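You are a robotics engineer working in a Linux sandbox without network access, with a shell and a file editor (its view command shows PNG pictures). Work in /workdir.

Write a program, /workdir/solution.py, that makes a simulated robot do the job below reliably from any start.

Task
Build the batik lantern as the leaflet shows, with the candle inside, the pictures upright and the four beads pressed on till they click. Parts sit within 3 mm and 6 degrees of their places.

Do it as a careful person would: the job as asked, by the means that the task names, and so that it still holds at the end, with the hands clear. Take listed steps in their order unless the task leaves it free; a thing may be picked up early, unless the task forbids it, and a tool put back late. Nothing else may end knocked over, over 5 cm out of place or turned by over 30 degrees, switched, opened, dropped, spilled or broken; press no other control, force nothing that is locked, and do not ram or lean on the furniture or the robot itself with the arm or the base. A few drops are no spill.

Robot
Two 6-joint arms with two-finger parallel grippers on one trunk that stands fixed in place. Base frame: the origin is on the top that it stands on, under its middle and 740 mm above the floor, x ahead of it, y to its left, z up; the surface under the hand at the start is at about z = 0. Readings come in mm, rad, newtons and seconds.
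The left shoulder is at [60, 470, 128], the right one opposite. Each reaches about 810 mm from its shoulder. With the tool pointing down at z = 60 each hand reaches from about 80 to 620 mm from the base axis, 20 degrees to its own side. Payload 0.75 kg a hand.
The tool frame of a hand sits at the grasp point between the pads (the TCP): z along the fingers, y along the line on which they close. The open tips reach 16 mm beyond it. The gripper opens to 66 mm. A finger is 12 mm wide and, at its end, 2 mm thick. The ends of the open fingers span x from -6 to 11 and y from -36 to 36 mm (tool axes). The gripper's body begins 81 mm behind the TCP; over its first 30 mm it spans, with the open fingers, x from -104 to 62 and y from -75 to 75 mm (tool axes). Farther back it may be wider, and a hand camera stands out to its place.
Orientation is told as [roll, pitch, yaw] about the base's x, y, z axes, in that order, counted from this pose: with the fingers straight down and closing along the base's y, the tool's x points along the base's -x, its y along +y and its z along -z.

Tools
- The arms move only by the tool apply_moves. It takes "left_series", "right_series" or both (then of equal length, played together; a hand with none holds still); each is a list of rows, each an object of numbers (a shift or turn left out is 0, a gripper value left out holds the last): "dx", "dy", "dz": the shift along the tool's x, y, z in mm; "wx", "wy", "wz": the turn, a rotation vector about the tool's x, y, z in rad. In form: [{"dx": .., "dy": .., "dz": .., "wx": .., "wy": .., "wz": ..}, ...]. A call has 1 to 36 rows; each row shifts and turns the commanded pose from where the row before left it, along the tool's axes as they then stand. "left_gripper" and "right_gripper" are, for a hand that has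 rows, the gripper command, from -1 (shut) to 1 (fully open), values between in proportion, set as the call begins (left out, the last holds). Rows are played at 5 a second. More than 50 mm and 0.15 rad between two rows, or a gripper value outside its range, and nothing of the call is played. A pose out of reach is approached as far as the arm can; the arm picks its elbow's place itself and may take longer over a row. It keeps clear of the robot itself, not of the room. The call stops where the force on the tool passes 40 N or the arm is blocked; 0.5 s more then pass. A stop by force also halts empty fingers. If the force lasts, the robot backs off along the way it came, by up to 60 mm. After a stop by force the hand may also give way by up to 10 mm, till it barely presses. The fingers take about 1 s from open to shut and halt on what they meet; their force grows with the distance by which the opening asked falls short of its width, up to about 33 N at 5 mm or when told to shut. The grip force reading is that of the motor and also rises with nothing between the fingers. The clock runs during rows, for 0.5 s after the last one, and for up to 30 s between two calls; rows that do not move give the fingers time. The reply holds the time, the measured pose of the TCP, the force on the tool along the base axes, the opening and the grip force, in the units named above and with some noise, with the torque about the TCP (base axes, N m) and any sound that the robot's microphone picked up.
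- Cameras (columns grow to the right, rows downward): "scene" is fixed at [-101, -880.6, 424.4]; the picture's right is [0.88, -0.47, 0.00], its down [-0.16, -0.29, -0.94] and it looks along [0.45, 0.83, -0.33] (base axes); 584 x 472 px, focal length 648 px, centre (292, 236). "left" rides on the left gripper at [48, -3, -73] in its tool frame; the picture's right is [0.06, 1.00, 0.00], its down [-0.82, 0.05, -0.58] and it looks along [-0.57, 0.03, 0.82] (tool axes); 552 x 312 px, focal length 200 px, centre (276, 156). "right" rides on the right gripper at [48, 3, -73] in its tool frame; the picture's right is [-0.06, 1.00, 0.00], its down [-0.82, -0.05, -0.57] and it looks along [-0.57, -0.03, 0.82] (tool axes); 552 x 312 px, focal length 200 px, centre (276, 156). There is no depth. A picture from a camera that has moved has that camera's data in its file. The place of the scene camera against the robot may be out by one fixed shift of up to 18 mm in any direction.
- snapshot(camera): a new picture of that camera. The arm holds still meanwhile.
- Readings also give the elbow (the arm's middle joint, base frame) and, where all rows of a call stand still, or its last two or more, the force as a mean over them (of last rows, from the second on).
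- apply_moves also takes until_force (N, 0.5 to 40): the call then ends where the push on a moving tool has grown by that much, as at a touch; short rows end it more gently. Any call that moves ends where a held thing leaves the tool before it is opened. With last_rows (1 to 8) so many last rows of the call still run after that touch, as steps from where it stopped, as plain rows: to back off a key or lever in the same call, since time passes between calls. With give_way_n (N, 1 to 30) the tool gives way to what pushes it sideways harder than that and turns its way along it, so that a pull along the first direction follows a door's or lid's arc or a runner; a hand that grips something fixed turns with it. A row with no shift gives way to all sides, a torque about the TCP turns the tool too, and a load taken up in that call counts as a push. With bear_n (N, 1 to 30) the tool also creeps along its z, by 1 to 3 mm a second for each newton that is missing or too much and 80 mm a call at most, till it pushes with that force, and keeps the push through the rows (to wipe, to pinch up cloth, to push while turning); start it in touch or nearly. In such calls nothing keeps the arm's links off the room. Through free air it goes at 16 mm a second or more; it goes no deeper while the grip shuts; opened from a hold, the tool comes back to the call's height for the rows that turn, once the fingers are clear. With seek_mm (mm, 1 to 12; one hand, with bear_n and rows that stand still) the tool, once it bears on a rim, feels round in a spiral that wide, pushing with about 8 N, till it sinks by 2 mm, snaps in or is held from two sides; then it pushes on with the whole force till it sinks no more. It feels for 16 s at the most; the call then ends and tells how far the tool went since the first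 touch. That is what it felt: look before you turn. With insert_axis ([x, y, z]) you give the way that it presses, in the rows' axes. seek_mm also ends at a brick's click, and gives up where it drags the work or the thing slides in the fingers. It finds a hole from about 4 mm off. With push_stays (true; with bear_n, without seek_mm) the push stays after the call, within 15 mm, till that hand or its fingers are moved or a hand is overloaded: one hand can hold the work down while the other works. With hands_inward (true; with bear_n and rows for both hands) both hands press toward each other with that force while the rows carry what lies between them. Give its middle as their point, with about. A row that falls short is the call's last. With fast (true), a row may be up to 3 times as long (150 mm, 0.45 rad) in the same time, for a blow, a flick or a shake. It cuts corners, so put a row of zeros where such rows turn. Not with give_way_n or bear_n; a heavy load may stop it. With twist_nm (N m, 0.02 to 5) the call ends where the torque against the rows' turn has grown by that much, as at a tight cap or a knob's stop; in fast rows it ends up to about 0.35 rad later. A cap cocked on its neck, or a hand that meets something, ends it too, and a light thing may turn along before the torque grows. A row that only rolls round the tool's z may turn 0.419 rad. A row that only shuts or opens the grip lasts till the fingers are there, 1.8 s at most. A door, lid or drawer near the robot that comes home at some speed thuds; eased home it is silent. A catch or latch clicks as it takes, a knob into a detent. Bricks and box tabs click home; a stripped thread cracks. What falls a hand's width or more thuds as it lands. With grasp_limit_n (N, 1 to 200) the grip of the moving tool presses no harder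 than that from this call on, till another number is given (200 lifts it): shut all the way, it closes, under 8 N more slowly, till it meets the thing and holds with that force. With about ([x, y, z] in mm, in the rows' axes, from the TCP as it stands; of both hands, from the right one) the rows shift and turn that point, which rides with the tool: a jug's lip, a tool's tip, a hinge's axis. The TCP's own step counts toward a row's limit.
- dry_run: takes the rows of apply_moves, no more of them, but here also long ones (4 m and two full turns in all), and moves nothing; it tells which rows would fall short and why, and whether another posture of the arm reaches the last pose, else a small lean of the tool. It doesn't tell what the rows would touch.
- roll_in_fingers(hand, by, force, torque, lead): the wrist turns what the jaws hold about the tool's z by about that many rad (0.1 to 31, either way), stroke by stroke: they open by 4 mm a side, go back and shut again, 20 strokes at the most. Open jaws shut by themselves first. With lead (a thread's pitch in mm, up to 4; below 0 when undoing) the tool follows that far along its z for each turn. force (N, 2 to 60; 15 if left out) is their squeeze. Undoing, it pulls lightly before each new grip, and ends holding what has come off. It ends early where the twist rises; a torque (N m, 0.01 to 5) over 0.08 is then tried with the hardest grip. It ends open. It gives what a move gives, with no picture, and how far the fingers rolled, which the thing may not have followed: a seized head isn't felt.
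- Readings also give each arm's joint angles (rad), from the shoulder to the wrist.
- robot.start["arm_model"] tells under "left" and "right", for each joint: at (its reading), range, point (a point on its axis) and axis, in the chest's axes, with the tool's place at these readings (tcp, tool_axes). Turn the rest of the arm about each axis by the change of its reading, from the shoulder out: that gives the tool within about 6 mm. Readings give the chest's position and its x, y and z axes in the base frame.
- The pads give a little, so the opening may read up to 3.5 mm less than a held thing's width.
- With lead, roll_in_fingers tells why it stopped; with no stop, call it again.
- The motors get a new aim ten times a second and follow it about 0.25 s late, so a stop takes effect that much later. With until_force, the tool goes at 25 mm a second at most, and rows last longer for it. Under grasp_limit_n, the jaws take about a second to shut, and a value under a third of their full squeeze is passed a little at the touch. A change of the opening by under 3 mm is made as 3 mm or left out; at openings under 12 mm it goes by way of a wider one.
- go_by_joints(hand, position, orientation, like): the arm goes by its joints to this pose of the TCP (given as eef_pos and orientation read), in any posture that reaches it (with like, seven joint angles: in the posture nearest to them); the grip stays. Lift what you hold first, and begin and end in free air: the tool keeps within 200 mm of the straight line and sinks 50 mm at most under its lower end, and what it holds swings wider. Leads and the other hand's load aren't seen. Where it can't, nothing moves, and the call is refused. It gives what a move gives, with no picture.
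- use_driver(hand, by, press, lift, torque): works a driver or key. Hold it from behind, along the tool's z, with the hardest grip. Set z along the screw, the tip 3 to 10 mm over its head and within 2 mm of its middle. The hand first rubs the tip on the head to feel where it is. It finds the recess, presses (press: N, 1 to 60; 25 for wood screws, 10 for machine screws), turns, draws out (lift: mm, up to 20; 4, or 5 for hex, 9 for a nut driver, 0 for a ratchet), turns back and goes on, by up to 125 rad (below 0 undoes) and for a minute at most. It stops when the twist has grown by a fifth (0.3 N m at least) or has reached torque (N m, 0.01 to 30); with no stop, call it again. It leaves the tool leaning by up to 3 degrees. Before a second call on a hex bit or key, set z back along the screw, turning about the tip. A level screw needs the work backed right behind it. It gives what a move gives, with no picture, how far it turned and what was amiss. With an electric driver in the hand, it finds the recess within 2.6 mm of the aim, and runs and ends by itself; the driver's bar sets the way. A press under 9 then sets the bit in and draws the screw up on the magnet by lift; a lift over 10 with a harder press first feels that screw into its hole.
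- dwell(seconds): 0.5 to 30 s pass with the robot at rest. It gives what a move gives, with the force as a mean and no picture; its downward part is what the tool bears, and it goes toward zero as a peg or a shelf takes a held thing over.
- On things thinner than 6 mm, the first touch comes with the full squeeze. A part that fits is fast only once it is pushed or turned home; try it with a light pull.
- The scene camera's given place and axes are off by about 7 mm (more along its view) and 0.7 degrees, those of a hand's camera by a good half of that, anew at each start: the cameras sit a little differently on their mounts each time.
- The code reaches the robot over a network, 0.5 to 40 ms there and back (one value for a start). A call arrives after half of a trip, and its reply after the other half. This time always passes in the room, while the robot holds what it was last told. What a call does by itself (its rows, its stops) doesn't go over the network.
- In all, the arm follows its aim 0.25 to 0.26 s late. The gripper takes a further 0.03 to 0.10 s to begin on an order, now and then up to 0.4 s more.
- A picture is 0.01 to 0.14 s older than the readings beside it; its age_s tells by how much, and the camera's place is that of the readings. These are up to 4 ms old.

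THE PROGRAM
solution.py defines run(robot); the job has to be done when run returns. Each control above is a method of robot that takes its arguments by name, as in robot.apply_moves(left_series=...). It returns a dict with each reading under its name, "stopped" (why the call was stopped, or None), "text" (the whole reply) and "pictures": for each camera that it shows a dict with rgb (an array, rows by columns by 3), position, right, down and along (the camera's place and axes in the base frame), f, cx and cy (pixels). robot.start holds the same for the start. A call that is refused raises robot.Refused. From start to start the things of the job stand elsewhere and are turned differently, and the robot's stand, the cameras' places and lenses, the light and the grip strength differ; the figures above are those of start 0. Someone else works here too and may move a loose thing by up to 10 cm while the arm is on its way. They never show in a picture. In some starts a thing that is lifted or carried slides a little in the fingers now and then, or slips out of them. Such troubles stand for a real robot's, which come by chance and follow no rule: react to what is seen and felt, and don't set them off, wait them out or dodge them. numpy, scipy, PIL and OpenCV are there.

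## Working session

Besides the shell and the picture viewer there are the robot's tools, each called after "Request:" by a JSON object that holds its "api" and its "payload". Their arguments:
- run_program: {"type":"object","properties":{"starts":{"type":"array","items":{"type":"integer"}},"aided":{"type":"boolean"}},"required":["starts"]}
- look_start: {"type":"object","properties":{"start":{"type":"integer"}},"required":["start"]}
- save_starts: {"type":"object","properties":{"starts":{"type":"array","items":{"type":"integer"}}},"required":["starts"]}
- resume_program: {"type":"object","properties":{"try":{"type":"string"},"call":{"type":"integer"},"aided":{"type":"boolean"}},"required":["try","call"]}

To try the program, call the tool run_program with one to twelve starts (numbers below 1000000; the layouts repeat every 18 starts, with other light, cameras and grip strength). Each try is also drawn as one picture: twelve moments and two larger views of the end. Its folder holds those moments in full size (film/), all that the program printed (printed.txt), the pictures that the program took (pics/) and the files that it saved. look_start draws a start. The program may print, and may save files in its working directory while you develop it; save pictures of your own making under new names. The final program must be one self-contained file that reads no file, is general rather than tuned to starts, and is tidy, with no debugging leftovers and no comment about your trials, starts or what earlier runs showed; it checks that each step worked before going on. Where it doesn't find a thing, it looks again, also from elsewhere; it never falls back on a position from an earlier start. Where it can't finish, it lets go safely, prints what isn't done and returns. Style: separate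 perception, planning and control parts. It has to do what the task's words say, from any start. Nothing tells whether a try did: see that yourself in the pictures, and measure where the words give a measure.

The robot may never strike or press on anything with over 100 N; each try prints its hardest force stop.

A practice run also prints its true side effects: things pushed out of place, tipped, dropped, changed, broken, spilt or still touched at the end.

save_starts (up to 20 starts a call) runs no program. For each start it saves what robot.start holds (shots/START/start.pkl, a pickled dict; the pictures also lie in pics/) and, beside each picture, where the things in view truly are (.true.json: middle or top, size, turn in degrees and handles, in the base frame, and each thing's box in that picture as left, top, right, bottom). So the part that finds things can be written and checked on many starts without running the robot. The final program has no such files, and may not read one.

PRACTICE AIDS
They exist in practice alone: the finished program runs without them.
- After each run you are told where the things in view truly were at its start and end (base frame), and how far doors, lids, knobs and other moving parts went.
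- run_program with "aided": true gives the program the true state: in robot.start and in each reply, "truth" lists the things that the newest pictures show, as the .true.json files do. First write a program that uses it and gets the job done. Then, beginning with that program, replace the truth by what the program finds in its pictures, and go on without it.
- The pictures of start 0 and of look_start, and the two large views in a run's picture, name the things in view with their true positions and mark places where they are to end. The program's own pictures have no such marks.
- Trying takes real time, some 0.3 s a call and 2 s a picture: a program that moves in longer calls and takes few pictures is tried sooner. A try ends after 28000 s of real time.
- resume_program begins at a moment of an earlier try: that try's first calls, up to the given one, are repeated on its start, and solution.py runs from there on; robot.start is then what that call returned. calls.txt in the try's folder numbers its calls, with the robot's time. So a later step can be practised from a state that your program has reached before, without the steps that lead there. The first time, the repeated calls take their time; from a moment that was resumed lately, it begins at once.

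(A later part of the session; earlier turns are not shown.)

```bash
cd /workdir && sed -n 1060,1600p solution.py
```

```text
        """Finds what is still missing in views that cover the table."""
        self.find_plates(views)
        self.find_racks(views)
        marks = self.all("base", "roof", "post rack", "pane rack")
        self.sight_all(views, marks, spread(10, 5, 2, 3), WIDE)
        for post in self.all("post"):
            self.tell_grooves(sorted(views, key=lambda v: np.linalg.norm(v.camera.place - post.place))[:6], post)
        self.sight_all(views, marks, spread(3, 2, 1, 1))
        self.find_leaflet(views)
        self.find_small(views, "candle", 1)
        self.find_small(views, "bead", 4)


# ======================================================================================
# Perception, part 6: how a held part sits in the fingers
# ======================================================================================

SEAT_LEEWAY = np.array([3, 0.5, 3, 1 * DEG, 4 * DEG, 1.5 * DEG])
BEAD_LEEWAY = np.array([3, 0.5, 0.1, 0, 0, 0])
SIDEWAYS = np.array([0, 0.5, 0, 1 * DEG, 0, 1.5 * DEG])
SLID = np.array([0, 0, 6, 0, 0, 0])
SLID_AND_TURNED = np.array([1, 0, 6, 0, 2 * DEG, 0])
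REGRIPPED = np.array([12, 0, 1.5, 0, 0.3 * DEG, 0])
SLIDES = [shift(x, 0, z) @ turn(y=pitch * DEG)
          for x in (0, -7, 7) for z in (0, -8, 8) for pitch in (0, -12, 12, -24, 24)]
PANE_CORNERS = np.array([(x, 0, z + PANE_HEIGHT / 2) for x, z in rectangle(PANE_WIDTH, PANE_HEIGHT)])
PANE_SEEN = 0.45
END_WORTH = 10.0
END_CONTRAST = (0.14, 0.2, 0.42)
END_SEARCH = 28


class EndMatch(Match):
    """The two ends of a held pane, which shows edge-on as a dark strip down the picture."""

    def __init__(self, view, body, obstacles, reach):
        self.view, self.body = view, body
        rows = view.project(apply(body.pose, PANE_CORNERS))[:, 1]
        self.points = PANE_CORNERS[[rows.argmin(), rows.argmax()]]
        pixels = view.project(apply(body.pose, self.points))
        inner = view.project(apply(body.pose, self.points[1] * (-0.85, 1, 1)))
        self.normals = unit(pixels - inner)
        steps = np.arange(-END_SEARCH, END_SEARCH + 1)
        lines = pixels[:, None] + steps[:, None] * self.normals[:, None]
        before, after = [view.colours_at(lines + k * self.normals[:, None]) for k in (-2, 2)]
        dark = (((before - COLOUR_MEAN[BURNT]) / COLOUR_SPREAD[BURNT]) ** 2).sum(-1) < 6
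        change = np.linalg.norm((after - before) / END_CONTRAST, axis=-1)
        ends = dark & (change > 1) & (change >= np.roll(change, -1, axis=1))
        first = np.where(ends.any(1), ends.argmax(1), np.cumsum(dark - 0.5, axis=1).argmax(1))
        pixels = pixels + steps[first, None] * self.normals
        offsets, trust = find_edges(view, pixels, self.normals, np.full((2, 2), ANY), 1.5)
        self.found = (pixels * self.normals).sum(1) + offsets * (trust > 0)
        self.trust = END_WORTH * view.inside(view.project(apply(body.pose, self.points)), 2)
        self.outward = np.zeros(2)


def fit_pane_seat(view, pane, lengthways):
    """Moves a held pane's seat sideways by the pane's faces and lengthways by its ends; gives the fit's quality.

    What the ends say is not believed where it makes the whole outline fit worse.
    """
    seat = pane.parent
    unmoved = Fit([view], [pane], {seat: SIDEWAYS}, [], NEAR).quality(pane), seat.local
    Fit([view], [pane], {seat: lengthways}, [], (40, 20, 8, 2), match=EndMatch)
    moved = Fit([view], [pane], {seat: SIDEWAYS}, [], NEAR).quality(pane), seat.local
    quality, seat.local = moved if moved[0] > unmoved[0] - 0.04 else unmoved
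    return quality


def find_seat(view, part, obstacles, lengthways):
    """Moves a held part's seat to where the part's outline fits, trying larger slides if small ones do not do."""
    seat, before = part.parent, part.parent.local
    leeway = BEAD_LEEWAY if part.name == "bead" else SEAT_LEEWAY
    if part.name in PANES:
        quality, enough = fit_pane_seat(view, part, lengthways), PANE_SEEN
    else:
        quality, enough = Fit([view], [part], {seat: leeway}, obstacles, NEAR).quality(part), GOOD_FIT
    best = quality, seat.local
    for slide in SLIDES if quality < enough and part.name != "bead" else []:
        seat.local = before @ slide
        quality = Fit([view], [part], {seat: leeway}, obstacles, WIDE).quality(part)
        if quality - 0.1 > best[0]:
            best = quality - 0.1, seat.local
    seat.local = best[1]


# ======================================================================================
# Planning, part 1: where a hand can be, and its ways
# ======================================================================================

ROOM = 22.0
GUARD = (113.0, 22.0, 82.0)    # radius, bottom and top of the drum round its foot that an arm keeps out of


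def hand_pose(point, yaw=0.0, tilt=0.0):
    """The hand with its pads at a point; it looks along the yaw, and tilt swings its tips that way."""
    return shift(*point) @ turn(z=yaw) @ turn(y=-tilt) @ TOOL_DOWN @ shift(*-PAD)


@functools.cache
def hand_points(opening):
    """Points on the outside of the hand, in the tool's axes."""
    points = []
    for z in (16, 10, 3, -5, -14, -24, -34, -44, -56, -68):
        back, front = max(-7 + 0.363 * z, -27), 12 - 0.2 * z + 10 * (z < -40)
        inner, outer = 1.5 - 0.1 * z, min(8.9 - 0.45 * z, 33)
        points += [(x, side * (opening / 2 + y), z) for x in np.linspace(back, front, 4)
                   for y in (inner, outer) for side in (1, -1)]
    points += [(x, y, -81) for x in np.linspace(-104, 62, 13) for y in np.linspace(-75, 75, 12)]
    points += [(x, y, -66) for x in (36, 60) for y in (-14, 0, 14)]
    points += [(x, y, z) for x in (-104, -20, 62) for y in (-75, 0, 75) for z in (-110, -150)]
    points += [(x, y, z) for x, y in circle(55, count=8) for z in (-190, -235)]
    return np.array(points)


def box_points(shape):
    """Points all through the boxes round a shape."""
    grids = [[np.linspace(a, b, int((b - a) / 14) + 2) for a, b in zip(*box)] for box in shape.boxes]
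    return np.array([point for grid in grids for point in itertools.product(*grid)])


def clearance(points, obstacles, least=60.0):
    """How near points come to any of the obstacles, if that is less than least."""
    places = np.array([body.place for body in obstacles]).reshape(-1, 3)
    distances = np.linalg.norm(places - np.clip(places, points.min(0), points.max(0)), axis=1)
    for body, distance in zip(obstacles, distances):
        if distance < body.shape.radius + least:
            least = min(least, distance_to(body, points).min())
    return least


def joint_room(joints):
    return np.minimum(joints - JOINT_LOW, JOINT_HIGH - joints).min()


def strain(linkage, poses):
    """How awkward poses are for an arm: nothing for easy ones, infinite out of reach."""
    worst = 0.0
    for pose in poses:
        joints = linkage.readings_for(pose)
        if joint_room(joints) < 0:
            return np.inf
        worst = max(worst, 8 * max(0.6 - joints[2], 0) ** 2 + 8 * max(0.25 - joint_room(joints), 0)
                    + 3 * max(0.6 - joints[4], 0))
    return worst


def guard_room(linkage, pose, points):
    """How far points of the hand are from the arm's guard, as its motors reckon."""
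    if np.linalg.norm(pose[:2, 3] - linkage.shoulder[:2]) > 280:
        return np.inf
    radius, bottom, top = GUARD
    x, y, z = (apply(linkage.pose(linkage.readings_for(pose)), points) - linkage.shoulder * (1, 1, 0)).T
    return np.max([np.hypot(x, y) - radius, bottom - z, z - top], axis=0).min()


def trouble_at(linkage, pose, rise, opening, obstacles):
    """What speaks against the hand coming to a pose in a straight line; rise leads to where that begins."""
    steps = [shift(*share * rise) @ pose for share in (0, 1 / 3, 1)]
    cost = strain(linkage, steps[::2])
    if cost == np.inf:
        return cost
    wrist = apply(pose, (0, 0, -linkage.lengths[-1]))
    outward = unit((wrist - linkage.shoulder) * (1, 1, 0))
    forearm = [wrist - back * outward + aside * np.cross(outward, UP) for back in (60, 110, 160) for aside in (-50, 50)]
    points = hand_points(opening)
    room = clearance(np.vstack([*[apply(step, points) for step in steps], *forearm]), obstacles, 30)
    guard = min(guard_room(linkage, step, points) for step in steps)
    if room < 1.5 or guard < -4:
        return np.inf
    return cost + 6 / room + 0.25 * max(14 - guard, 0) + 0.06 * pose[:3, 0] @ outward


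def raised(linkage, pose, height):
    """A pose lifted to a height and, where that is out of reach, drawn toward the shoulder and turned."""
    pose = shift(z=max(height - pose[2, 3], 0)) @ pose
    inward = unit((linkage.shoulder - pose[:3, 3]) * (1, 1, 0))
    for _ in range(40):
        if linkage.readings_for(pose)[2] > 0.25:
            break
        pose = shift(*6 * inward) @ pose
    joints = linkage.readings_for(pose)
    if joint_room(joints) > 0.02:
        return pose
    return linkage.true_pose(np.clip(joints, JOINT_LOW + 0.02, JOINT_HIGH - 0.02))


def detours(linkage, first, last):
    """Lists of poses to pass between two, the shortest first."""
    yield []
    high = max(first[2, 3], last[2, 3])
    for aside in [None, (60, 0), (0, 110), (130, 0), (90, 130), (-60, 0), (0, 220)]:
        for height in np.arange(high, max(high, 330) + 1, 25):
            vias = [raised(linkage, pose, height) for pose in (first, last)]
            if aside:
                middle = linkage.true_pose(sum(map(linkage.readings_for, vias)) / 2)
                middle = shift(aside[0], aside[1] * np.sign(linkage.shoulder[1])) @ middle
                vias.insert(1, raised(linkage, middle, height))
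            yield vias


def route(linkage, first, last, points, obstacles):
    """Poses between two by which these points of the hand pass all obstacles."""
    def room_at(pose):
        world = apply(pose, points)
        return min(clearance(world, obstacles), world[:, 2].min(), guard_room(linkage, pose, points) + 6)

    def spare_room(stops):
        for a, b in zip(stops, stops[1:]):
            for joints in np.linspace(a, b, int(np.abs(b - a).max() / 0.04) + 2)[1:]:
                pose = linkage.true_pose(joints)
                needed = [room - 2 + 0.15 * np.linalg.norm(pose[:2, 3] - end[:2, 3]) + 15 * gap(pose, end)[1]
                          for end, room in ends]
                yield room_at(pose) - min(ROOM, *needed)

    ends = [(pose, room_at(pose)) for pose in (first, last)]
    best, most = None, -ROOM / 2
    for vias in detours(linkage, first, last):
        stops = [linkage.readings_for(pose) for pose in (first, *vias, last)]
        least = np.inf if min(map(joint_room, stops[1:])) >= 0 else -np.inf
        for spare in spare_room(stops):
            least = min(least, spare)
            if least <= most:
                break
        else:
            best, most = vias, least
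            if most >= 0:
                break
    if best is None:
        raise Trouble("there is no free way for the arm")
    return best


# ======================================================================================
# Planning, part 2: which hand takes what, how, and where the lantern is built
# ======================================================================================

# The leaflet's steps after the base: each kind of part with its places on the base, in order.
STEPS = {
    "candle": [shift(z=FLOOR)],
    "post": SOCKETS,
    "flower pane": SLOTS[0::2],
    "fish pane": SLOTS[1::2],
    "roof": [shift(z=FLOOR + POST_SHOULDER)],
    "bead": [shift(*corner, FLOOR + POST_SHOULDER + ROOF_PLATE) for corner in CORNERS],
}
LANTERN = box_shape((-62, -62, 0), (62, 62, 147))
APPROACH = 26.0
AWKWARD = 2.0
CARRYING = 0.4
FAILURE = 0.6


@dataclasses.dataclass
class Handling:
    """How a kind of part is taken and put."""
    holds: list             # poses of the hand in the part's axes
    turns: int              # by how many equal turns the part maps onto itself
    width: float            # between the fingers
    opening: float          # of the fingers as they come and go
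    above: float            # how far the fingers must rise to be clear of it
    rim: float              # how far above its place it enters
    feet: np.ndarray        # the points of it that have to meet their holes
    pins: float = 0.0       # how much higher than that it has to pass between pins
    lookout: float = 0.0    # how far beside its place the hand takes a look first
    spare: list = ()        # holds that serve where there is no room for the usual ones
    odd: list = ()          # holds that serve only to draw it out of a corner, along the fingers
    thin: bool = False      # it turns in the fingers when a corner of it is pushed

    def gripped(self, opening):
        return abs(opening + 1 - self.width) < min(3, self.width / 2)


def holds(points, yaws, tilts):
    return [hand_pose(point, yaw * DEG, tilt * DEG) for point in points for yaw in yaws for tilt in tilts]


MIDDLE = np.zeros((1, 3))
ODD_TILTS = [-36, -26, -14, 40, 50]
PIN = POST_LENGTH - POST_SHOULDER
PANE_HANDLING = Handling(holds([(0, 0, PANE_HEIGHT - 19)], [0], [5]), 2, 4, 20, 21,
                         POST_SHOULDER + FLOOR - BASE_TOP, ring(rectangle(PANE_WIDTH, 0), 0), PIN,
                         lookout=22, spare=holds([(0, 0, PANE_HEIGHT - 17)], [0], [0, 10, 15]), thin=True)
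HANDLING = {
    "base": Handling(holds([(0, 41, 14), (0, -41, 14)], [0], [-12, 0, 12, 24]), 4, 43, 56, 10, 0, MIDDLE),
    "candle": Handling(holds([(0, 0, 21)], [0], [0, 12, 24, 34]), 16, 38, 54, 33, BASE_TOP - FLOOR, MIDDLE,
                       odd=holds([(0, 0, 19)], [0], ODD_TILTS)),
    "post": Handling(holds([(0, 0, 80)], [0, 90, 180, 270], [0, 8, 15]), 1, 20, 34, 58, BASE_TOP - FLOOR,
                     ring(rectangle(14, 14), 0)),
    "flower pane": PANE_HANDLING,
    "fish pane": PANE_HANDLING,
    "roof": Handling(holds([(0, 0, 36)], [0, 22, 45, 68], [0, 10, 20]), 4, 20, 38, 14, PIN, ring(CORNERS, 0),
                     lookout=140, odd=holds([(0, 0, 36)], [0, 22, 45, 68], [-12, 32])),
    "bead": Handling(holds([(0, 0, 10.5)], [0], [0, 12, 24, 34]), 16, 20, 36, 14, PIN - ROOF_PLATE, MIDDLE,
                     odd=holds([(0, 0, 10.5)], [0], ODD_TILTS)),
}


@dataclasses.dataclass
class Move:
    """A way to bring a part from the pose in which it stands to a place; false if there is none."""
    cost: float = np.inf
    arm: object = None
    part: Body = None
    hold: np.ndarray = None
    pose: np.ndarray = None
    place: np.ndarray = None
    slanted: bool = False

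    def __bool__(self):
        return bool(self.cost < np.inf)


def best_of(moves):
    return min(moves, key=lambda move: move.cost, default=Move())


def rise_from(pose, height, slanted=False):
    """The shift that raises a hand by a height, straight up or back along its fingers."""
    return height * (pose[:3, 2] / pose[2, 2] if slanted else UP)


def reach_for(arm, handling, hold, pose, height, obstacles, slanted=False):
    """The least trouble in coming down with a hold to a pose or an equal one, and that pose."""
    poses = np.array(quarter_turns(pose, handling.turns))
    costs = [trouble_at(arm.linkage, hand, rise_from(hand, height + APPROACH, slanted), handling.opening, obstacles)
             for hand in poses @ hold]
    return min(costs) + 0.25 * tilt_of(hold @ TOOL_DOWN), poses[int(np.argmin(costs))]


def moves_to(place, picks, obstacles):
    """For each part's picks, the best move to a place."""
    puts = {}

    def finish(pick):
        handling, way = HANDLING[pick.part.name], (pick.arm, id(pick.hold))
        if way not in puts:
            puts[way] = reach_for(pick.arm, handling, pick.hold, place, handling.rim + handling.pins, obstacles)
        return dataclasses.replace(pick, cost=pick.cost + puts[way][0], place=puts[way][1])

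    return [best_of(map(finish, ways)) for ways in picks]


def pair_up(places, picks, obstacles):
    """Gives places to parts so that all the moves cost least; the moves come in the places' order."""
    table = [moves_to(place, picks, obstacles) for place in places]
    costs = np.minimum([[move.cost for move in row] for row in table], 1e3)
    return [table[place][part] for place, part in zip(*linear_sum_assignment(costs))]


class Planner:
    def __init__(self, arms, bench):
        self.arms, self.bench = arms, bench
        self.failures = []

    def obstacles(self, *spared):
        return [body for body in self.bench.things + self.bench.fixtures if not set(body.chain()) & set(spared)]

    def picks(self, part, more=(), odd=False):
        """The ways in which the arms can take a part, as moves that have no place yet."""
        handling, obstacles = HANDLING[part.name], [*self.obstacles(part), *more]

        def pick(arm, hold, slanted):
            x, y, _ = part.place - arm.linkage.shoulder
            pose = flat(*part.place[:2], np.arctan2(y, x)) if part.name in ROUND else part.pose
            cost, pose = reach_for(arm, handling, hold, pose, handling.above, obstacles, slanted)
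            cost += FAILURE * sum(move.part is part and move.arm is arm and move.hold is hold for move in self.failures)
            return Move(cost, arm, part, hold, pose, slanted=slanted)

        def picks_with(choice, slanted=False):
            return list(filter(None, [pick(arm, hold, slanted) for arm in self.arms for hold in choice]))

        straight = picks_with(handling.holds) or picks_with(handling.spare)
        return straight + picks_with(handling.odd if odd else (), slanted=True)

    def next_move(self, parts, places):
        """The move to the first of these places, chosen so that the other parts can follow."""
        move = pair_up(places, [self.picks(part) for part in parts], self.obstacles(*parts))[0]
        if not move:
            raise Trouble(f"no hand can bring the {parts[0].name} to its place")
        return move

    def station(self):
        """The place for the base at which both racks' parts are most easily put in."""
        base = self.bench.one("base")
        loose = [part for part in self.bench.all("roof", *ROUND) if self.picks(part, odd=True)]
        fixed = self.obstacles(base, *loose)
        picks = {kind: [self.picks(part) for part in self.bench.all(kind)] for kind in (*PANES, "post")}
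        floors = {kind: sum(best_of(ways).cost + 0.15 for ways in picks[kind]) for kind in picks}
        carry = [self.picks(base)]
        middle = np.mean([arm.linkage.shoulder for arm in self.arms], axis=0)
        grid = itertools.product((140, 125, 155, 170, 190, 115), (-35, -22, -48, -10, -62, 5), range(0, 90, 15))
        best, least = None, np.inf
        for pose in [flat(middle[0] + x, middle[1] + y, yaw * DEG) for x, y, yaw in grid] + [None]:
            cost = sum(floors.values()) + CARRYING * (pose is not None)
            station = base.pose if pose is None else pose
            room = clearance(apply(station, box_points(LANTERN)), fixed)
            cost += 10 / room if room > 8 else np.inf
            lantern = Body("lantern", LANTERN, station)
            cost += CARRYING / 2 * sum(distance_to(lantern, part.place) < 70 for part in loose)
            for kind in picks:
                if cost < least and picks[kind]:
                    moves = pair_up([station @ place for place in STEPS[kind]], picks[kind], fixed)
                    cost += sum(move.cost for move in moves) - floors[kind]
            if cost < least and (pose is None or moves_to(station, carry, fixed)[0]):
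                best, least = station, cost
        if best is None:
            raise Trouble("there is no place at which both hands can work on the lantern")
        return best

    def in_the_way(self, part, station):
        """Whether a loose part lies where the lantern will stand, or is hard to take when its turn comes."""
        lantern = Body("lantern", LANTERN, station)
        if clearance(apply(part.pose, box_points(part.shape)), [lantern]) < 14:
            return True
        return best_of(self.picks(part, [] if part.name == "candle" else [lantern])).cost > AWKWARD

    def move_aside(self, part, station):
        """The move that brings a part, held or not, to a free spot near by."""
        lantern = Body("lantern", LANTERN, station)
        obstacles = [*self.obstacles(part), lantern]
        picks = [Move(0, arm, part, arm.hold) for arm in self.arms if arm.held is part] or self.picks(part, odd=True)
        picks = [pick for pick in picks if pick.cost < best_of(picks).cost + 1]
        spots = [flat(x, y, yaw_of(part.pose)) for x in range(150, 460, 25) for y in range(-375, 376, 25)
                 if all(np.hypot(*arm.linkage.shoulder[:2] - (x, y)) > 180 for arm in self.arms)]
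        best = Move()
        for spot in sorted(spots, key=lambda spot: gap(spot, part.pose)[0]) if picks else []:
            free = clearance(apply(spot, box_points(part.shape)), obstacles) > ROOM
            if free and distance_to(lantern, spot[:3, 3]) > 100:
                best = best_of([best, *moves_to(spot, [picks], obstacles)])
                if best.cost < best_of(picks).cost + 0.55:
                    break
        return best

    def press(self, part, height):
        """The arm and its pose for pressing with shut fingertips on a point above a part's origin."""
        point, obstacles, ways = apply(part.pose, (0, 0, height)), self.obstacles(part), []
        for arm, yaw, tilt in itertools.product(self.arms, range(0, 360, 30), (0, 8)):
            pose = hand_pose(point, yaw * DEG, tilt * DEG) @ shift(*PAD - FINGERTIP)
            stretch = np.linalg.norm(point - arm.linkage.shoulder)
            cost = trouble_at(arm.linkage, pose, APPROACH * UP, 36, obstacles) + 0.1 * tilt + 0.008 * stretch
            ways.append((cost + 0.1 * gap(arm.pose, pose)[1], arm, pose))
        cost, arm, pose = min(ways, key=lambda way: way[0])
        if cost == np.inf:
            raise Trouble(f"no hand can press on the {part.name}")
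        return arm, inverse(part.pose) @ pose

    def lookout(self, arm, pose, mark):
        """A pose beside the given one, from which the camera sees the held part apart from the thing below."""
        aside = HANDLING[arm.held.name].lookout * unit(pose[:3, 1] * (1, 1, 0))
        points = apply(inverse(arm.hold), box_points(arm.held.shape))
        obstacles = self.obstacles(arm.held)

        def cost(side):
            return (trouble_at(arm.linkage, side, 0 * UP, 20, obstacles)
                    + 20 / max(clearance(apply(side, points), obstacles), 1e-3)
                    - 0.05 * np.linalg.norm(side[:2, 3] - mark.place[:2]))

        return min([shift(*aside) @ pose, shift(*-aside) @ pose], key=cost)


# ======================================================================================
# Control, part 1: one arm
# ======================================================================================

FULL_OPENING = 66.0
ROW_KEYS = ("dx", "dy", "dz", "wx", "wy", "wz")
MOST_ROWS = 36
TOUCHING = -np.inf
FRICTION_BAND = np.array([5, 14, 14, 4.5, 6, 5]) / 1000
FRICTION_BY_LOAD = np.array([0, 25, 0, 0, 0, 0]) / 1000
SMALLEST_STEP = np.array([0.5, 1.2, 1.2, 0.8, 0.8, 1]) / 1000


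class Arm:
    """Moves one hand to true poses, allowing for the errors and the friction of its joints."""

    def __init__(self, robot, side):
        self.robot, self.side = robot, side
        self.sign = 1 if side == "left" else -1
        self.linkage = Linkage(robot.start, side)
        self.seat = Body("seat", local=shift(*PAD))
        self.slack = np.eye(4)
        self.held = None
        self.home = None
        self.sounds = []
        self.read(robot.start)
        self.command = self.reading
        self.bias = np.zeros(6)
        picture = robot.start["pictures"][side]
        camera = from_axes([picture["right"], picture["down"], picture["along"]], picture["position"])
        self.mount = inverse(self.reading) @ camera
        self.mount_known = False

    def read(self, reply):
        self.reply = reply
        self.listen(reply)
        self.reading = shift(*reply[self.side + "_eef_pos"])
        self.reading[:3, :3] = Rotation.from_euler("xyz", reply[self.side + "_orientation"]).as_matrix()
        self.reading = self.reading @ TOOL_DOWN
        self.joints = self.linkage.joints(self.reading)
        self.opening = reply[self.side + "_opening"]
        self.correct(self.slack)

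    def listen(self, reply):
        if reply.get("heard"):
            self.sounds.append(str(reply["heard"]))

    def correct(self, slack):
        """Sets what the hand is known to be off from the linkage's reckoning, hereabouts."""
        self.slack = slack
        self.hand = self.seat.parent = Body("hand", local=slack @ self.linkage.true_pose(self.joints))

    @property
    def pose(self):
        return self.hand.local

    @property
    def push(self):
        """The force with which the hand seems to press down, friction included."""
        return self.reply.get(self.side + "_mean force", self.reply[self.side + "_contact_force"])[2]

    @property
    def hold(self):
        """The hand's pose in the axes of what it holds."""
        return inverse(self.held.pose) @ self.pose

    def joints_for(self, pose):
        return self.linkage.readings_for(inverse(self.slack) @ pose)

    def look(self):
        reply = self.robot.snapshot(camera=self.side)
        self.listen(reply)
        return HandView(reply["pictures"][self.side], self.linkage, self.joints, self.hand, self.mount, self.opening)

    def find_mount(self):
        """Measures how the camera sits on the hand from where the fingers show."""
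        view = self.look()
        fingers, view.fingers = view.fingers, []
        fit = Fit([view], fingers, {view.camera: spread(4, 4, 0.4, 0.4)}, [], (24, 18, 14, 10, 6, 4, 3, 2))
        if min(map(fit.quality, fingers)) < 0.8:
```

```bash
cd /workdir && sed -n 1600,2160p solution.py
```

```text
        if min(map(fit.quality, fingers)) < 0.8:
            return False
        self.mount = view.camera.local
        return True

    def play(self, aims, pause=1, pace=40.0, **options):
        """Runs the commanded pose through joint angles; tells whether it got to the end."""
        rows = []
        for aim in aims:
            first, last = self.command, self.linkage.pose(aim)
            distance, angle = gap(first, last)
            count = int(max(distance / pace, angle / 0.13)) + 1
            for k in range(count):
                pose = blend(first, last, (k + 1) / count)
                rows.append(dict(zip(ROW_KEYS, to_vector(inverse(self.command) @ pose).tolist())))
                self.command = pose
        rows += [{}] * pause
        for k in range(0, len(rows), MOST_ROWS):
            self.read(self.robot.apply_moves(**{self.side + "_series": rows[k:k + MOST_ROWS]}, **options))
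            if self.reply["stopped"] or "out of reach" in self.reply["text"]:
                self.command, self.bias = self.reading, np.zeros(6)
                return False
        return True

    def follow(self, path, pause=2, free_below=np.inf, **options):
        """Goes through joint readings, each joint's aim leading it by as much as its friction takes.

        Where it ends with less than a given push, the hand is free and what it misses is allowed for from then on.
        """
        before, lead = self.joints, self.linkage.joints(self.command) - self.joints
        origin, moved, aims = self.joints, np.zeros(6, bool), []
        for joints in path:
            step = joints - before
            moves = np.abs(step) > SMALLEST_STEP
            band = FRICTION_BAND + FRICTION_BY_LOAD * np.abs(self.linkage.twists(joints)[1])
            lead = np.where(moves, self.bias + np.sign(step) * band / 2, lead)
            before, moved = np.where(moves, joints, before), moved | moves
            aims.append(before + lead)
        arrived = self.play(aims, pause, **options)
        if arrived and self.push < free_below:
            trust = 1.0 if np.abs(self.joints - origin).max() > 0.1 else 0.7
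            self.bias += trust * moved * np.clip(before - self.joints, -0.03, 0.03)
        return arrived

    def swing(self, *poses, **options):
        """Goes to poses by the straight way in joint angles."""
        path = [self.joints]
        for pose in poses:
            goal = self.joints_for(pose)
            path += list(np.linspace(path[-1], goal, int(np.abs(goal - path[-1]).max() / 0.07) + 2)[1:])
        return self.follow(path[1:], **options)

    def slide(self, *poses, step=12.0, **options):
        """Goes to poses along straight lines."""
        path, first = [], self.pose
        for last in poses:
            distance, angle = gap(first, last)
            count = int(max(distance / step, angle * 200 / step)) + 1
            path += [self.joints_for(blend(first, last, (k + 1) / count)) for k in range(count)]
            first = last
        return self.follow(path, **options)

    def miss(self, pose, points):
        return np.linalg.norm(apply(pose, points) - apply(self.pose, points), axis=-1).max()

    def settle(self, pose, tolerance=1.0, points=(PAD,), tries=6):
        """Nudges the hand till these points of it are within tolerance of where a pose has them."""
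        for _ in range(tries):
            if self.miss(pose, points) <= tolerance or not self.slide(pose, pause=4):
                break
        return self.miss(pose, points) <= tolerance

    def bear(self, pose, enough, steps=22):
        """Strives for a pose inside a thing, and so pushes harder step by step without bending aside."""
        bias = self.bias.copy()
        for _ in range(steps):
            if enough() or not self.slide(pose):
                break
        self.bias = bias
        self.relax()

    def grip(self, opening, pause=5, **options):
        options[self.side + "_gripper"] = float(np.clip(2 * opening / FULL_OPENING - 1, -1, 1))
        self.play([], pause, **options)

    def relax(self):
        """Takes the push out of the hand, where it stands."""
        self.play([self.joints + self.bias], 2)


# ======================================================================================
# Control, part 2: looking, taking, putting and pressing
# ======================================================================================

# Places of the left hand (the right one mirrors them), with its yaw and tilt in degrees.
REST = (270, 440, 280, -90, 0)
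SURVEY = [REST, (270, 300, 280, -90, 3), (250, 190, 260, -90, 12), (240, 150, 240, -80, 26), (170, 210, 280, 0, -14),
          (210, 210, 290, 0, -3), (290, 200, 290, 0, 2), (330, 190, 280, 0, 12), (310, 300, 260, 40, 10)]
SECOND_SURVEY = [(400, 420, 230, -40, 10), (400, 280, 230, -70, 14), (330, 130, 230, -60, 22), (260, 150, 230, -130, 8),
                 (190, 250, 230, -150, 0), (240, 320, 230, 70, -8)]
HAND_LEEWAY = spread(1.5, 1.5, 0.4, 0.4)
PANE_PLAY = np.array([0.4, 0.4, 0.2, 0.5 * DEG, 0.2 * DEG, 0.4 * DEG])
LOOSE = {"post": spread(0.3, 0.2, 0.5, 0.7), "flower pane": PANE_PLAY, "fish pane": PANE_PLAY,
         "candle": spread(0.3, 0.1), "roof": spread(0.8, 0.2, 0.2, 0.6), "bead": spread(0.3, 0.5, 0.3)}
SEEN = 0.42
GONE = 0.25
HOVER = 3.5
AIM = 0.6
SHIFTED = 3.0
FREE_PUSH = (2.5, 5.0)
STRAYED = 1.3
MOST_TRIES = 12
TOUCH = 4.5
LIGHT_TOUCH = 1.5
SEATED = 5.5
OFF_CENTRE = 9.0
SLID_FAR = 11.0
ASKEW = 4 * DEG
LOOSE_GRIP = 12.0
HARDEST_PRESS = 34.0
# Where to aim beside a place, along the hand's x and y, in one attempt after the other.
AIMS = [(0, 0), (0, 0), (0.8, 0), (-0.8, 0), (0, 0.7), (0, -0.7), (1.6, 0), (-1.6, 0), (0, 0)]


def mirrored(arm, x, y, z, yaw, tilt):
    return hand_pose((x, arm.sign * y, z), arm.sign * yaw * DEG, tilt * DEG)


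class Worker:
    def __init__(self, robot):
        self.arms = [Arm(robot, "left"), Arm(robot, "right")]
        self.bench = Bench([arm.linkage for arm in self.arms])
        self.planner = Planner(self.arms, self.bench)
        self.seats = {}
        self.clicked = set()

    def travel(self, arm, goal, pause=3):
        points = hand_points(round(arm.opening))
        if arm.held:
            points = np.vstack([points, apply(inverse(arm.hold), box_points(arm.held.shape))])
        arm.correct(np.eye(4))
        vias = route(arm.linkage, arm.pose, goal, points, self.planner.obstacles(arm.held))
        arrived = arm.swing(*vias, goal, pause=pause)
        self.check_grip(arm)
        if not arrived:
            raise Trouble(f"the {arm.side} arm did not get there: {arm.reply['stopped']}")

    def park(self, *arms):
        for arm in arms:
            if arm.miss(mirrored(arm, *REST), [PAD]) > 30:
                self.travel(arm, mirrored(arm, *REST), 1)

    def come(self, arm, goal):
        """Sends the other arm out of the way first."""
        self.park(*[other for other in self.arms if other is not arm])
        self.travel(arm, goal)

    def look_round(self, places):
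        views = []
        for arm in self.arms:
            self.park(*self.arms)
            if not arm.held:
                arm.grip(FULL_OPENING, 4)
            for place in places:
                with contextlib.suppress(Trouble):
                    self.travel(arm, mirrored(arm, *place), 4)
                    arm.mount_known = arm.mount_known or arm.find_mount()
                    views.append(arm.look())
            for view in views:
                if view.linkage is arm.linkage:
                    view.camera.local = arm.mount
        self.park(*self.arms)
        return views

    def survey(self, find):
        """Looks over the table, and once more from other places if something is still missing."""
        views = []
        for places in (SURVEY, SECOND_SURVEY):
            views += self.look_round(places)
            find(views)
            if not self.bench.missing():
                break
        for arm in self.arms:
            arm.correct(np.eye(4))

    def look_at(self, arm, body, reaches=NEAR, view=None):
        """Brings the hand and a standing thing, with all that stands with it, into line with a picture."""
        view, root = view or arm.look(), body.chain()[-1]
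        family = self.bench.family(root)
        free = {view.hand: HAND_LEEWAY, root: spread(4, 0, 0, 2 * (root.name not in ROUND)),
                **{member: LOOSE[member.name] for member in family if member is not root}}
        before = {member: member.local for member in free}
        reckoned = arm.linkage.true_pose(arm.joints)
        fit = Fit([view], family, free, self.bench.things, reaches, {**self.seats, view.hand: reckoned})
        if fit.quality(root) < SEEN:
            for member, local in before.items():
                member.local = local
            raise Lost(f"the {root.name} is not where it was")
        arm.correct(view.hand.local @ inverse(reckoned))
        return fit

    def look_at_seat(self, arm, lengthways=SLID):
        """Measures how the held part sits in the fingers; it may have slid."""
        view = arm.look()
        find_seat(view, arm.held, self.bench.things, lengthways)
        return view

    def check_grip(self, arm):
        part = arm.held
        if part and not HANDLING[part.name].gripped(arm.opening):
            arm.held = None
            self.bench.drop(part)
            raise Lost(f"the {part.name} slipped out of the fingers")

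    def take(self, move):
        arm, part, hold = move.arm, move.part, move.hold
        handling = HANDLING[part.name]

        def over(height):
            return shift(*rise_from(part.pose @ hold, height, move.slanted)) @ part.pose @ hold

        part.pose = move.pose
        arm.home = part.parent, part.local
        self.seats.pop(part, None)
        arm.sounds.clear()
        arm.grip(handling.opening, 1)
        self.come(arm, over(handling.above + APPROACH))
        self.look_at(arm, part, WIDE)
        arm.settle(over(handling.above + 4), 2)
        view = arm.look()
        if self.look_at(arm, part, view=view).quality(part) < SEEN:
            raise Lost(f"the {part.name} is not where it was")
        if part.name == "post" and self.bench.tell_grooves([view], part, 2.5):
            raise Trouble("the post's grooves face another way than it seemed from afar")
        arm.slide(over(5))
        arm.settle(over(0), 0.9)
        if arm.miss(over(0), [PAD]) > 4:
            raise Trouble(f"the {arm.side} hand did not get down to the {part.name}")
        beside = to_vector(inverse(arm.pose) @ part.pose @ hold) * (1, 0, 1, 0, 1, 0)
        arm.grip(0, 7)
        if not handling.gripped(arm.opening):
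            raise Lost(f"the fingers did not close on the {part.name}")
        self.bench.calibration.release(part)
        arm.held, arm.seat.local = part, from_vector(beside) @ shift(*PAD)
        part.parent, part.local = arm.seat, inverse(hold @ shift(*PAD))
        lift = rise_from(arm.pose, APPROACH + 6, move.slanted)
        arm.slide(shift(*lift) @ arm.pose, step=6, pace=8, free_below=TOUCHING)
        self.check_grip(arm)

    def align(self, arm, mark, aim, tolerance, look=False):
        """Brings the held part to a pose given in the axes of a standing thing; tells whether it got there."""
        part, hold = arm.held, arm.hold

        def off():
            aside, height = offset(part, mark.pose @ aim)
            return max(aside, 0.3 * height)

        for _ in range(12):
            arm.slide(mark.pose @ aim @ arm.hold)
            self.check_grip(arm)
            if look and off() < 1.5 * tolerance:
                self.look_at(arm, mark, view=None if part.name in ROUND else self.look_at_seat(arm))
                if offset(part, arm.pose @ inverse(hold))[0] > SHIFTED:
                    return False
            if off() < tolerance:
                return True
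        return False

    def lower(self, arm, place, rim, free_push, gently=False, beyond=6):
        """Goes straight down till the held part meets something; gives its height over the place."""
        start, depth = arm.pose, 0.0
        height = arm.held.place[2] - place[2, 3]
        while height > -beyond and depth < rim + 45:
            lag = arm.pose[2, 3] + depth - start[2, 3]
            depth += 2 if lag > 1.5 else 6 if height > rim - 5 else np.clip(height - 2, 3, 14)
            guided = lag <= 1.5 and 16 < height < rim - 5
            arrived = arm.slide(shift(z=-depth) @ start, free_below=free_push + 1 if guided else TOUCHING)
            self.check_grip(arm)
            height = arm.held.place[2] - place[2, 3]
            if not arrived or arm.push > free_push + (LIGHT_TOUCH if gently and height > rim - 1 else TOUCH):
                break
        return height

    def come_down(self, arm, pose):
        """Sinks through free air; gives the push that the joints' friction feigns on the way down."""
        arm.slide(pose @ arm.hold, free_below=FREE_PUSH[1] + 1)
        self.check_grip(arm)
        return np.clip(arm.push, *FREE_PUSH)

    def confirm(self, arm, part):
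        """Checks that a part is where it was put, and looks from higher up and aside before it says no."""
        local, above = part.local, shift(z=40) @ arm.pose
        for aside in (None, 0, 50, -50):
            if aside is not None:
                self.travel(arm, raised(arm.linkage, above @ shift(y=aside), above[2, 3]))
            if self.look_at(arm, part, WIDE).quality(part) > GONE:
                return
            part.local = local
        self.bench.drop(part)
        raise Lost(f"the {part.name} did not stay where it was put")

    def let_go(self, arm, parent, local):
        part, handling = arm.held, HANDLING[arm.held.name]
        arm.relax()
        arm.grip(handling.opening)
        arm.held, part.parent, part.local = None, parent, local
        if parent:
            self.seats[part] = local
        if clicked(arm):
            self.clicked.add(part)
        arm.slide(shift(z=handling.above + 20) @ arm.pose, free_below=TOUCHING)
        self.confirm(arm, part)

    def set_down(self, arm, place):
        self.come(arm, shift(z=APPROACH) @ place @ arm.hold)
        self.look_at_seat(arm)
        free_push = self.come_down(arm, shift(z=8) @ place)
        if self.lower(arm, place, 5, free_push) > 1.5 * SEATED:
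            raise Trouble(f"the {arm.held.name} met something above the table")
        self.let_go(arm, None, flat(*arm.held.place[:2], yaw_of(arm.held.pose)))

    def try_place(self, arm, mark, aim, rim, pins):
        """Lowers the held part toward a place on a standing thing; gives the height at which it stopped."""
        self.align(arm, mark, shift(z=rim + max(pins + 10, 18)) @ aim, 0.9 if pins else 2)
        free_push = self.come_down(arm, shift(z=rim + 8) @ mark.pose @ aim)
        if not self.align(arm, mark, shift(z=rim + HOVER) @ aim, AIM, arm.held.name != "roof"):
            return None
        return self.lower(arm, mark.pose @ aim, rim, free_push, HANDLING[arm.held.name].thin)

    def regrip(self, arm):
        """Takes the held pane anew while it stands on the flat middle of its rack."""
        rack, local = arm.home
        place = flat(local[0, 3], 0, yaw_of(local), rack.shape.top)
        self.come(arm, shift(z=APPROACH + 10) @ rack.pose @ place @ arm.hold)
        self.look_at(arm, rack, WIDE)
        free_push = self.come_down(arm, shift(z=10) @ rack.pose @ place)
        if self.lower(arm, rack.pose @ place, 5, free_push, gently=True, beyond=30) <= -30:
            raise Trouble(f"the {arm.held.name} did not come to stand on its rack")
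        stand = flat(*arm.held.place[:2], yaw_of(arm.held.pose), rack.shape.top)
        arm.relax()
        arm.grip(LOOSE_GRIP)
        arm.seat.local = shift(*PAD)
        arm.settle(stand @ arm.hold, 0.9)
        arm.grip(0, 7)
        arm.slide(shift(z=APPROACH) @ arm.pose, step=6, pace=8, free_below=TOUCHING)
        self.check_grip(arm)
        self.look_at_seat(arm, REGRIPPED)

    def put_in(self, arm, mark, local, rim, pins=0.0):
        """Puts the held part into its place on a standing thing; one that sticks past half way is left to sink."""
        part, handling, aims = arm.held, HANDLING[arm.held.name], list(AIMS)

        def above():
            return shift(z=rim + pins + APPROACH) @ mark.pose @ local @ arm.hold

        for attempt in range(MOST_TRIES):
            if handling.lookout or attempt == 0:
                self.come(arm, self.planner.lookout(arm, above(), mark) if handling.lookout else above())
            self.look_at(arm, mark, WIDE, self.look_at_seat(arm, SLID_AND_TURNED))
            if handling.thin and askew(arm.seat):
                self.regrip(arm)
                continue
            if handling.lookout:
                arm.slide(above())
            aim = local @ shift(*(arm.hold[:3, :2] @ aims[0]) * (1, 1, 0))
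            height = self.try_place(arm, mark, aim, rim, pins)
            if height is not None:
                if height < max(SEATED, rim / 2):
                    return self.let_go(arm, mark, local)
                if offset(part, mark.pose @ aim)[0] < STRAYED:
                    aims = aims[1:] + aims[:1]
                if part.name == "bead":
                    arm.seat.pose = shift(z=np.clip(rim - height, -4, 4)) @ arm.seat.pose
            rise = (mark.pose @ local)[2, 3] + rim + pins + 20 - part.place[2]
            arm.slide(shift(z=rise) @ arm.pose, step=8, free_below=TOUCHING)
            self.check_grip(arm)
        raise Trouble(f"the {part.name} did not go into its place")

    def put_back(self, arm):
        rack, local = arm.home
        if rack:
            self.put_in(arm, rack, local, rack.shape.top - FLOOR)
        else:
            self.set_down(arm, local)

    def press(self, bead):
        """Presses on a bead with shut fingertips till it clicks."""
        arm, hold = self.planner.press(bead, 18)
        arm.grip(HANDLING["bead"].opening, 1)
        self.come(arm, shift(z=16) @ bead.pose @ hold)
        self.confirm(arm, bead)
        if arm.miss(bead.pose @ hold, [FINGERTIP]) > APPROACH:
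            self.travel(arm, shift(z=16) @ bead.pose @ hold)
        arm.grip(0, 1)
        arm.settle(shift(z=5) @ bead.pose @ hold, 0.8, [FINGERTIP])
        arm.sounds.clear()
        arm.bear(shift(z=-3.5) @ bead.pose @ hold, lambda: clicked(arm) or arm.push > HARDEST_PRESS)
        arm.slide(shift(z=APPROACH) @ arm.pose, free_below=TOUCHING)
        if not clicked(arm):
            raise Trouble("the bead did not click")
        self.clicked.add(bead)


def offset(part, pose):
    """How far a part's feet are beside, and above or below, where a pose has them."""
    feet = HANDLING[part.name].feet
    error = np.abs(apply(inverse(pose) @ part.pose, feet) - feet)
    return error[:, :2].max(), error[:, 2].max()


def askew(seat):
    """Whether a pane has slid or turned so far in the fingers that it has to be taken anew."""
    along, _, outward, _, turned, _ = to_vector(shift(*-PAD) @ seat.local)
    return abs(along) > OFF_CENTRE or outward > SLID_FAR or abs(turned) > ASKEW


def clicked(arm):
    return any("snap" in sound or "click" in sound for sound in arm.sounds)


# ======================================================================================
# The job
# ======================================================================================

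ATTEMPTS = 6
MISHAPS = (Trouble, ArithmeticError, LookupError, ValueError, cv2.error)


class Job:
    def __init__(self, robot):
        self.worker = Worker(robot)
        self.arms, self.bench, self.planner = self.worker.arms, self.worker.bench, self.worker.planner
        self.move = None
        self.site = None

    def built(self, *kinds):
        return [part for part in self.bench.all(*kinds) if part.parent and part.parent.name == "base"]

    def open_places(self, kind):
        return [place for place in STEPS[kind] if all(gap(part.local, place)[0] > 10 for part in self.built(kind))]

    def loose_beads(self):
        return [bead for bead in self.built("bead") if bead not in self.worker.clicked]

    def persist(self, step, *arguments):
        """Tries a step till it works, putting things in order after each failure."""
        failure = None
        for _ in range(ATTEMPTS):
            try:
                if failure:
                    self.recover(isinstance(failure, Lost))
                self.move = None
                return step(*arguments)
            except Trouble as trouble:
                print(f"Trouble: {trouble}.")
                failure = trouble
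        raise failure

    def recover(self, lost):
        if self.move and not lost:
            self.planner.failures.append(self.move)
        self.free_hands(lost)

    def free_hands(self, search=False):
        """Lifts empty hands clear, and puts held parts back where they came from."""
        for arm in self.arms:
            if not arm.held and arm.pose[2, 3] < 220:
                arm.relax()
                if self.move and arm is self.move.arm:
                    arm.grip(max(arm.opening, HANDLING[self.move.part.name].opening))
                    arm.slide(shift(*rise_from(arm.pose, 20, self.move.slanted)) @ arm.pose, free_below=TOUCHING)
                arm.slide(raised(arm.linkage, arm.pose, min(arm.pose[2, 3] + 70, 220)), free_below=TOUCHING)
        if search:
            self.worker.survey(self.bench.find_again)
        for arm in self.arms:
            if arm.held:
                self.worker.put_back(arm)

    def lay_down(self):
        """Sets what could not be put back on a free spot."""
        for arm in self.arms:
            move = arm.held and self.planner.move_aside(arm.held, self.bench.one("base").pose)
            if move:
                self.worker.set_down(arm, move.place)

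    def take(self, move):
        self.move = move
        self.worker.take(move)

    def make_room(self, station, parts):
        for part in parts:
            move = self.planner.in_the_way(part, station) and self.planner.move_aside(part, station)
            if move:
                self.take(move)
                self.worker.set_down(move.arm, move.place)

    def place_base(self):
        """Brings the base to where both hands reach it, its first two sockets the farthest from the posts."""
        station, base = self.planner.station(), self.bench.one("base")
        self.make_room(station, self.bench.all("roof", *ROUND))
        if gap(station, base.pose)[0] > 0:
            if clearance(apply(station, box_points(base.shape)), self.planner.obstacles(base)) < 4:
                raise Trouble("the place for the base is not free")
            self.take(self.planner.next_move([base], [station]))
            self.worker.set_down(self.move.arm, self.move.place)
        self.bench.calibration.release(base)
        self.site = base.place
        posts = self.bench.one("post rack").place
        base.local = max(quarter_turns(base.local), key=lambda pose: np.linalg.norm((pose @ SLOTS[0])[:3, 3] - posts))

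    def add_part(self, kind):
        """Brings a part of this kind to the first place that is open."""
        base, places = self.bench.one("base"), self.open_places(kind)
        if not self.built(*STEPS) and np.linalg.norm(base.place - self.site) > 25:
            self.place_base()
        parts = [part for part in self.bench.all(kind) if part.parent is not base]
        if not parts:
            raise Lost(f"no {kind} was found")
        if kind in ("roof", *ROUND):
            self.make_room(base.pose, parts)
        move = self.planner.next_move(parts, [base.pose @ place for place in places[:len(parts)]])
        local = inverse(base.pose) @ move.place
        self.take(move)
        self.worker.put_in(move.arm, base, local, HANDLING[kind].rim, HANDLING[kind].pins)

    def fasten(self, kind, count):
        """Sees to it that so many parts of a kind are in place, and that the beads have clicked."""
        while len(self.built(kind)) < count:
            self.add_part(kind)
        for bead in self.loose_beads():
            self.worker.press(bead)

    def build(self):
        for arm in self.arms:
            arm.slide(raised(arm.linkage, arm.pose, 280))
        self.worker.survey(self.bench.survey)
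        self.persist(self.place_base)
        for kind, places in STEPS.items():
            for count in range(len(places)):
                self.persist(self.fasten, kind, count + 1)

    def not_done(self):
        lines = [f"{len(self.open_places(kind))} x {kind} not in place" for kind in STEPS if self.open_places(kind)]
        return lines + ["a bead did not click"] * len(self.loose_beads())


def run(robot):
    job = Job(robot)
    try:
        job.build()
    except MISHAPS + (robot.Refused,) as trouble:
        print(f"Stopped: {trouble}.")
    for step in (job.free_hands, job.lay_down, lambda: job.worker.park(*job.arms)):
        with contextlib.suppress(*MISHAPS, robot.Refused):
            step()
    print("Not done: " + "; ".join(job.not_done()) if job.not_done() else "The lantern is built.")
```

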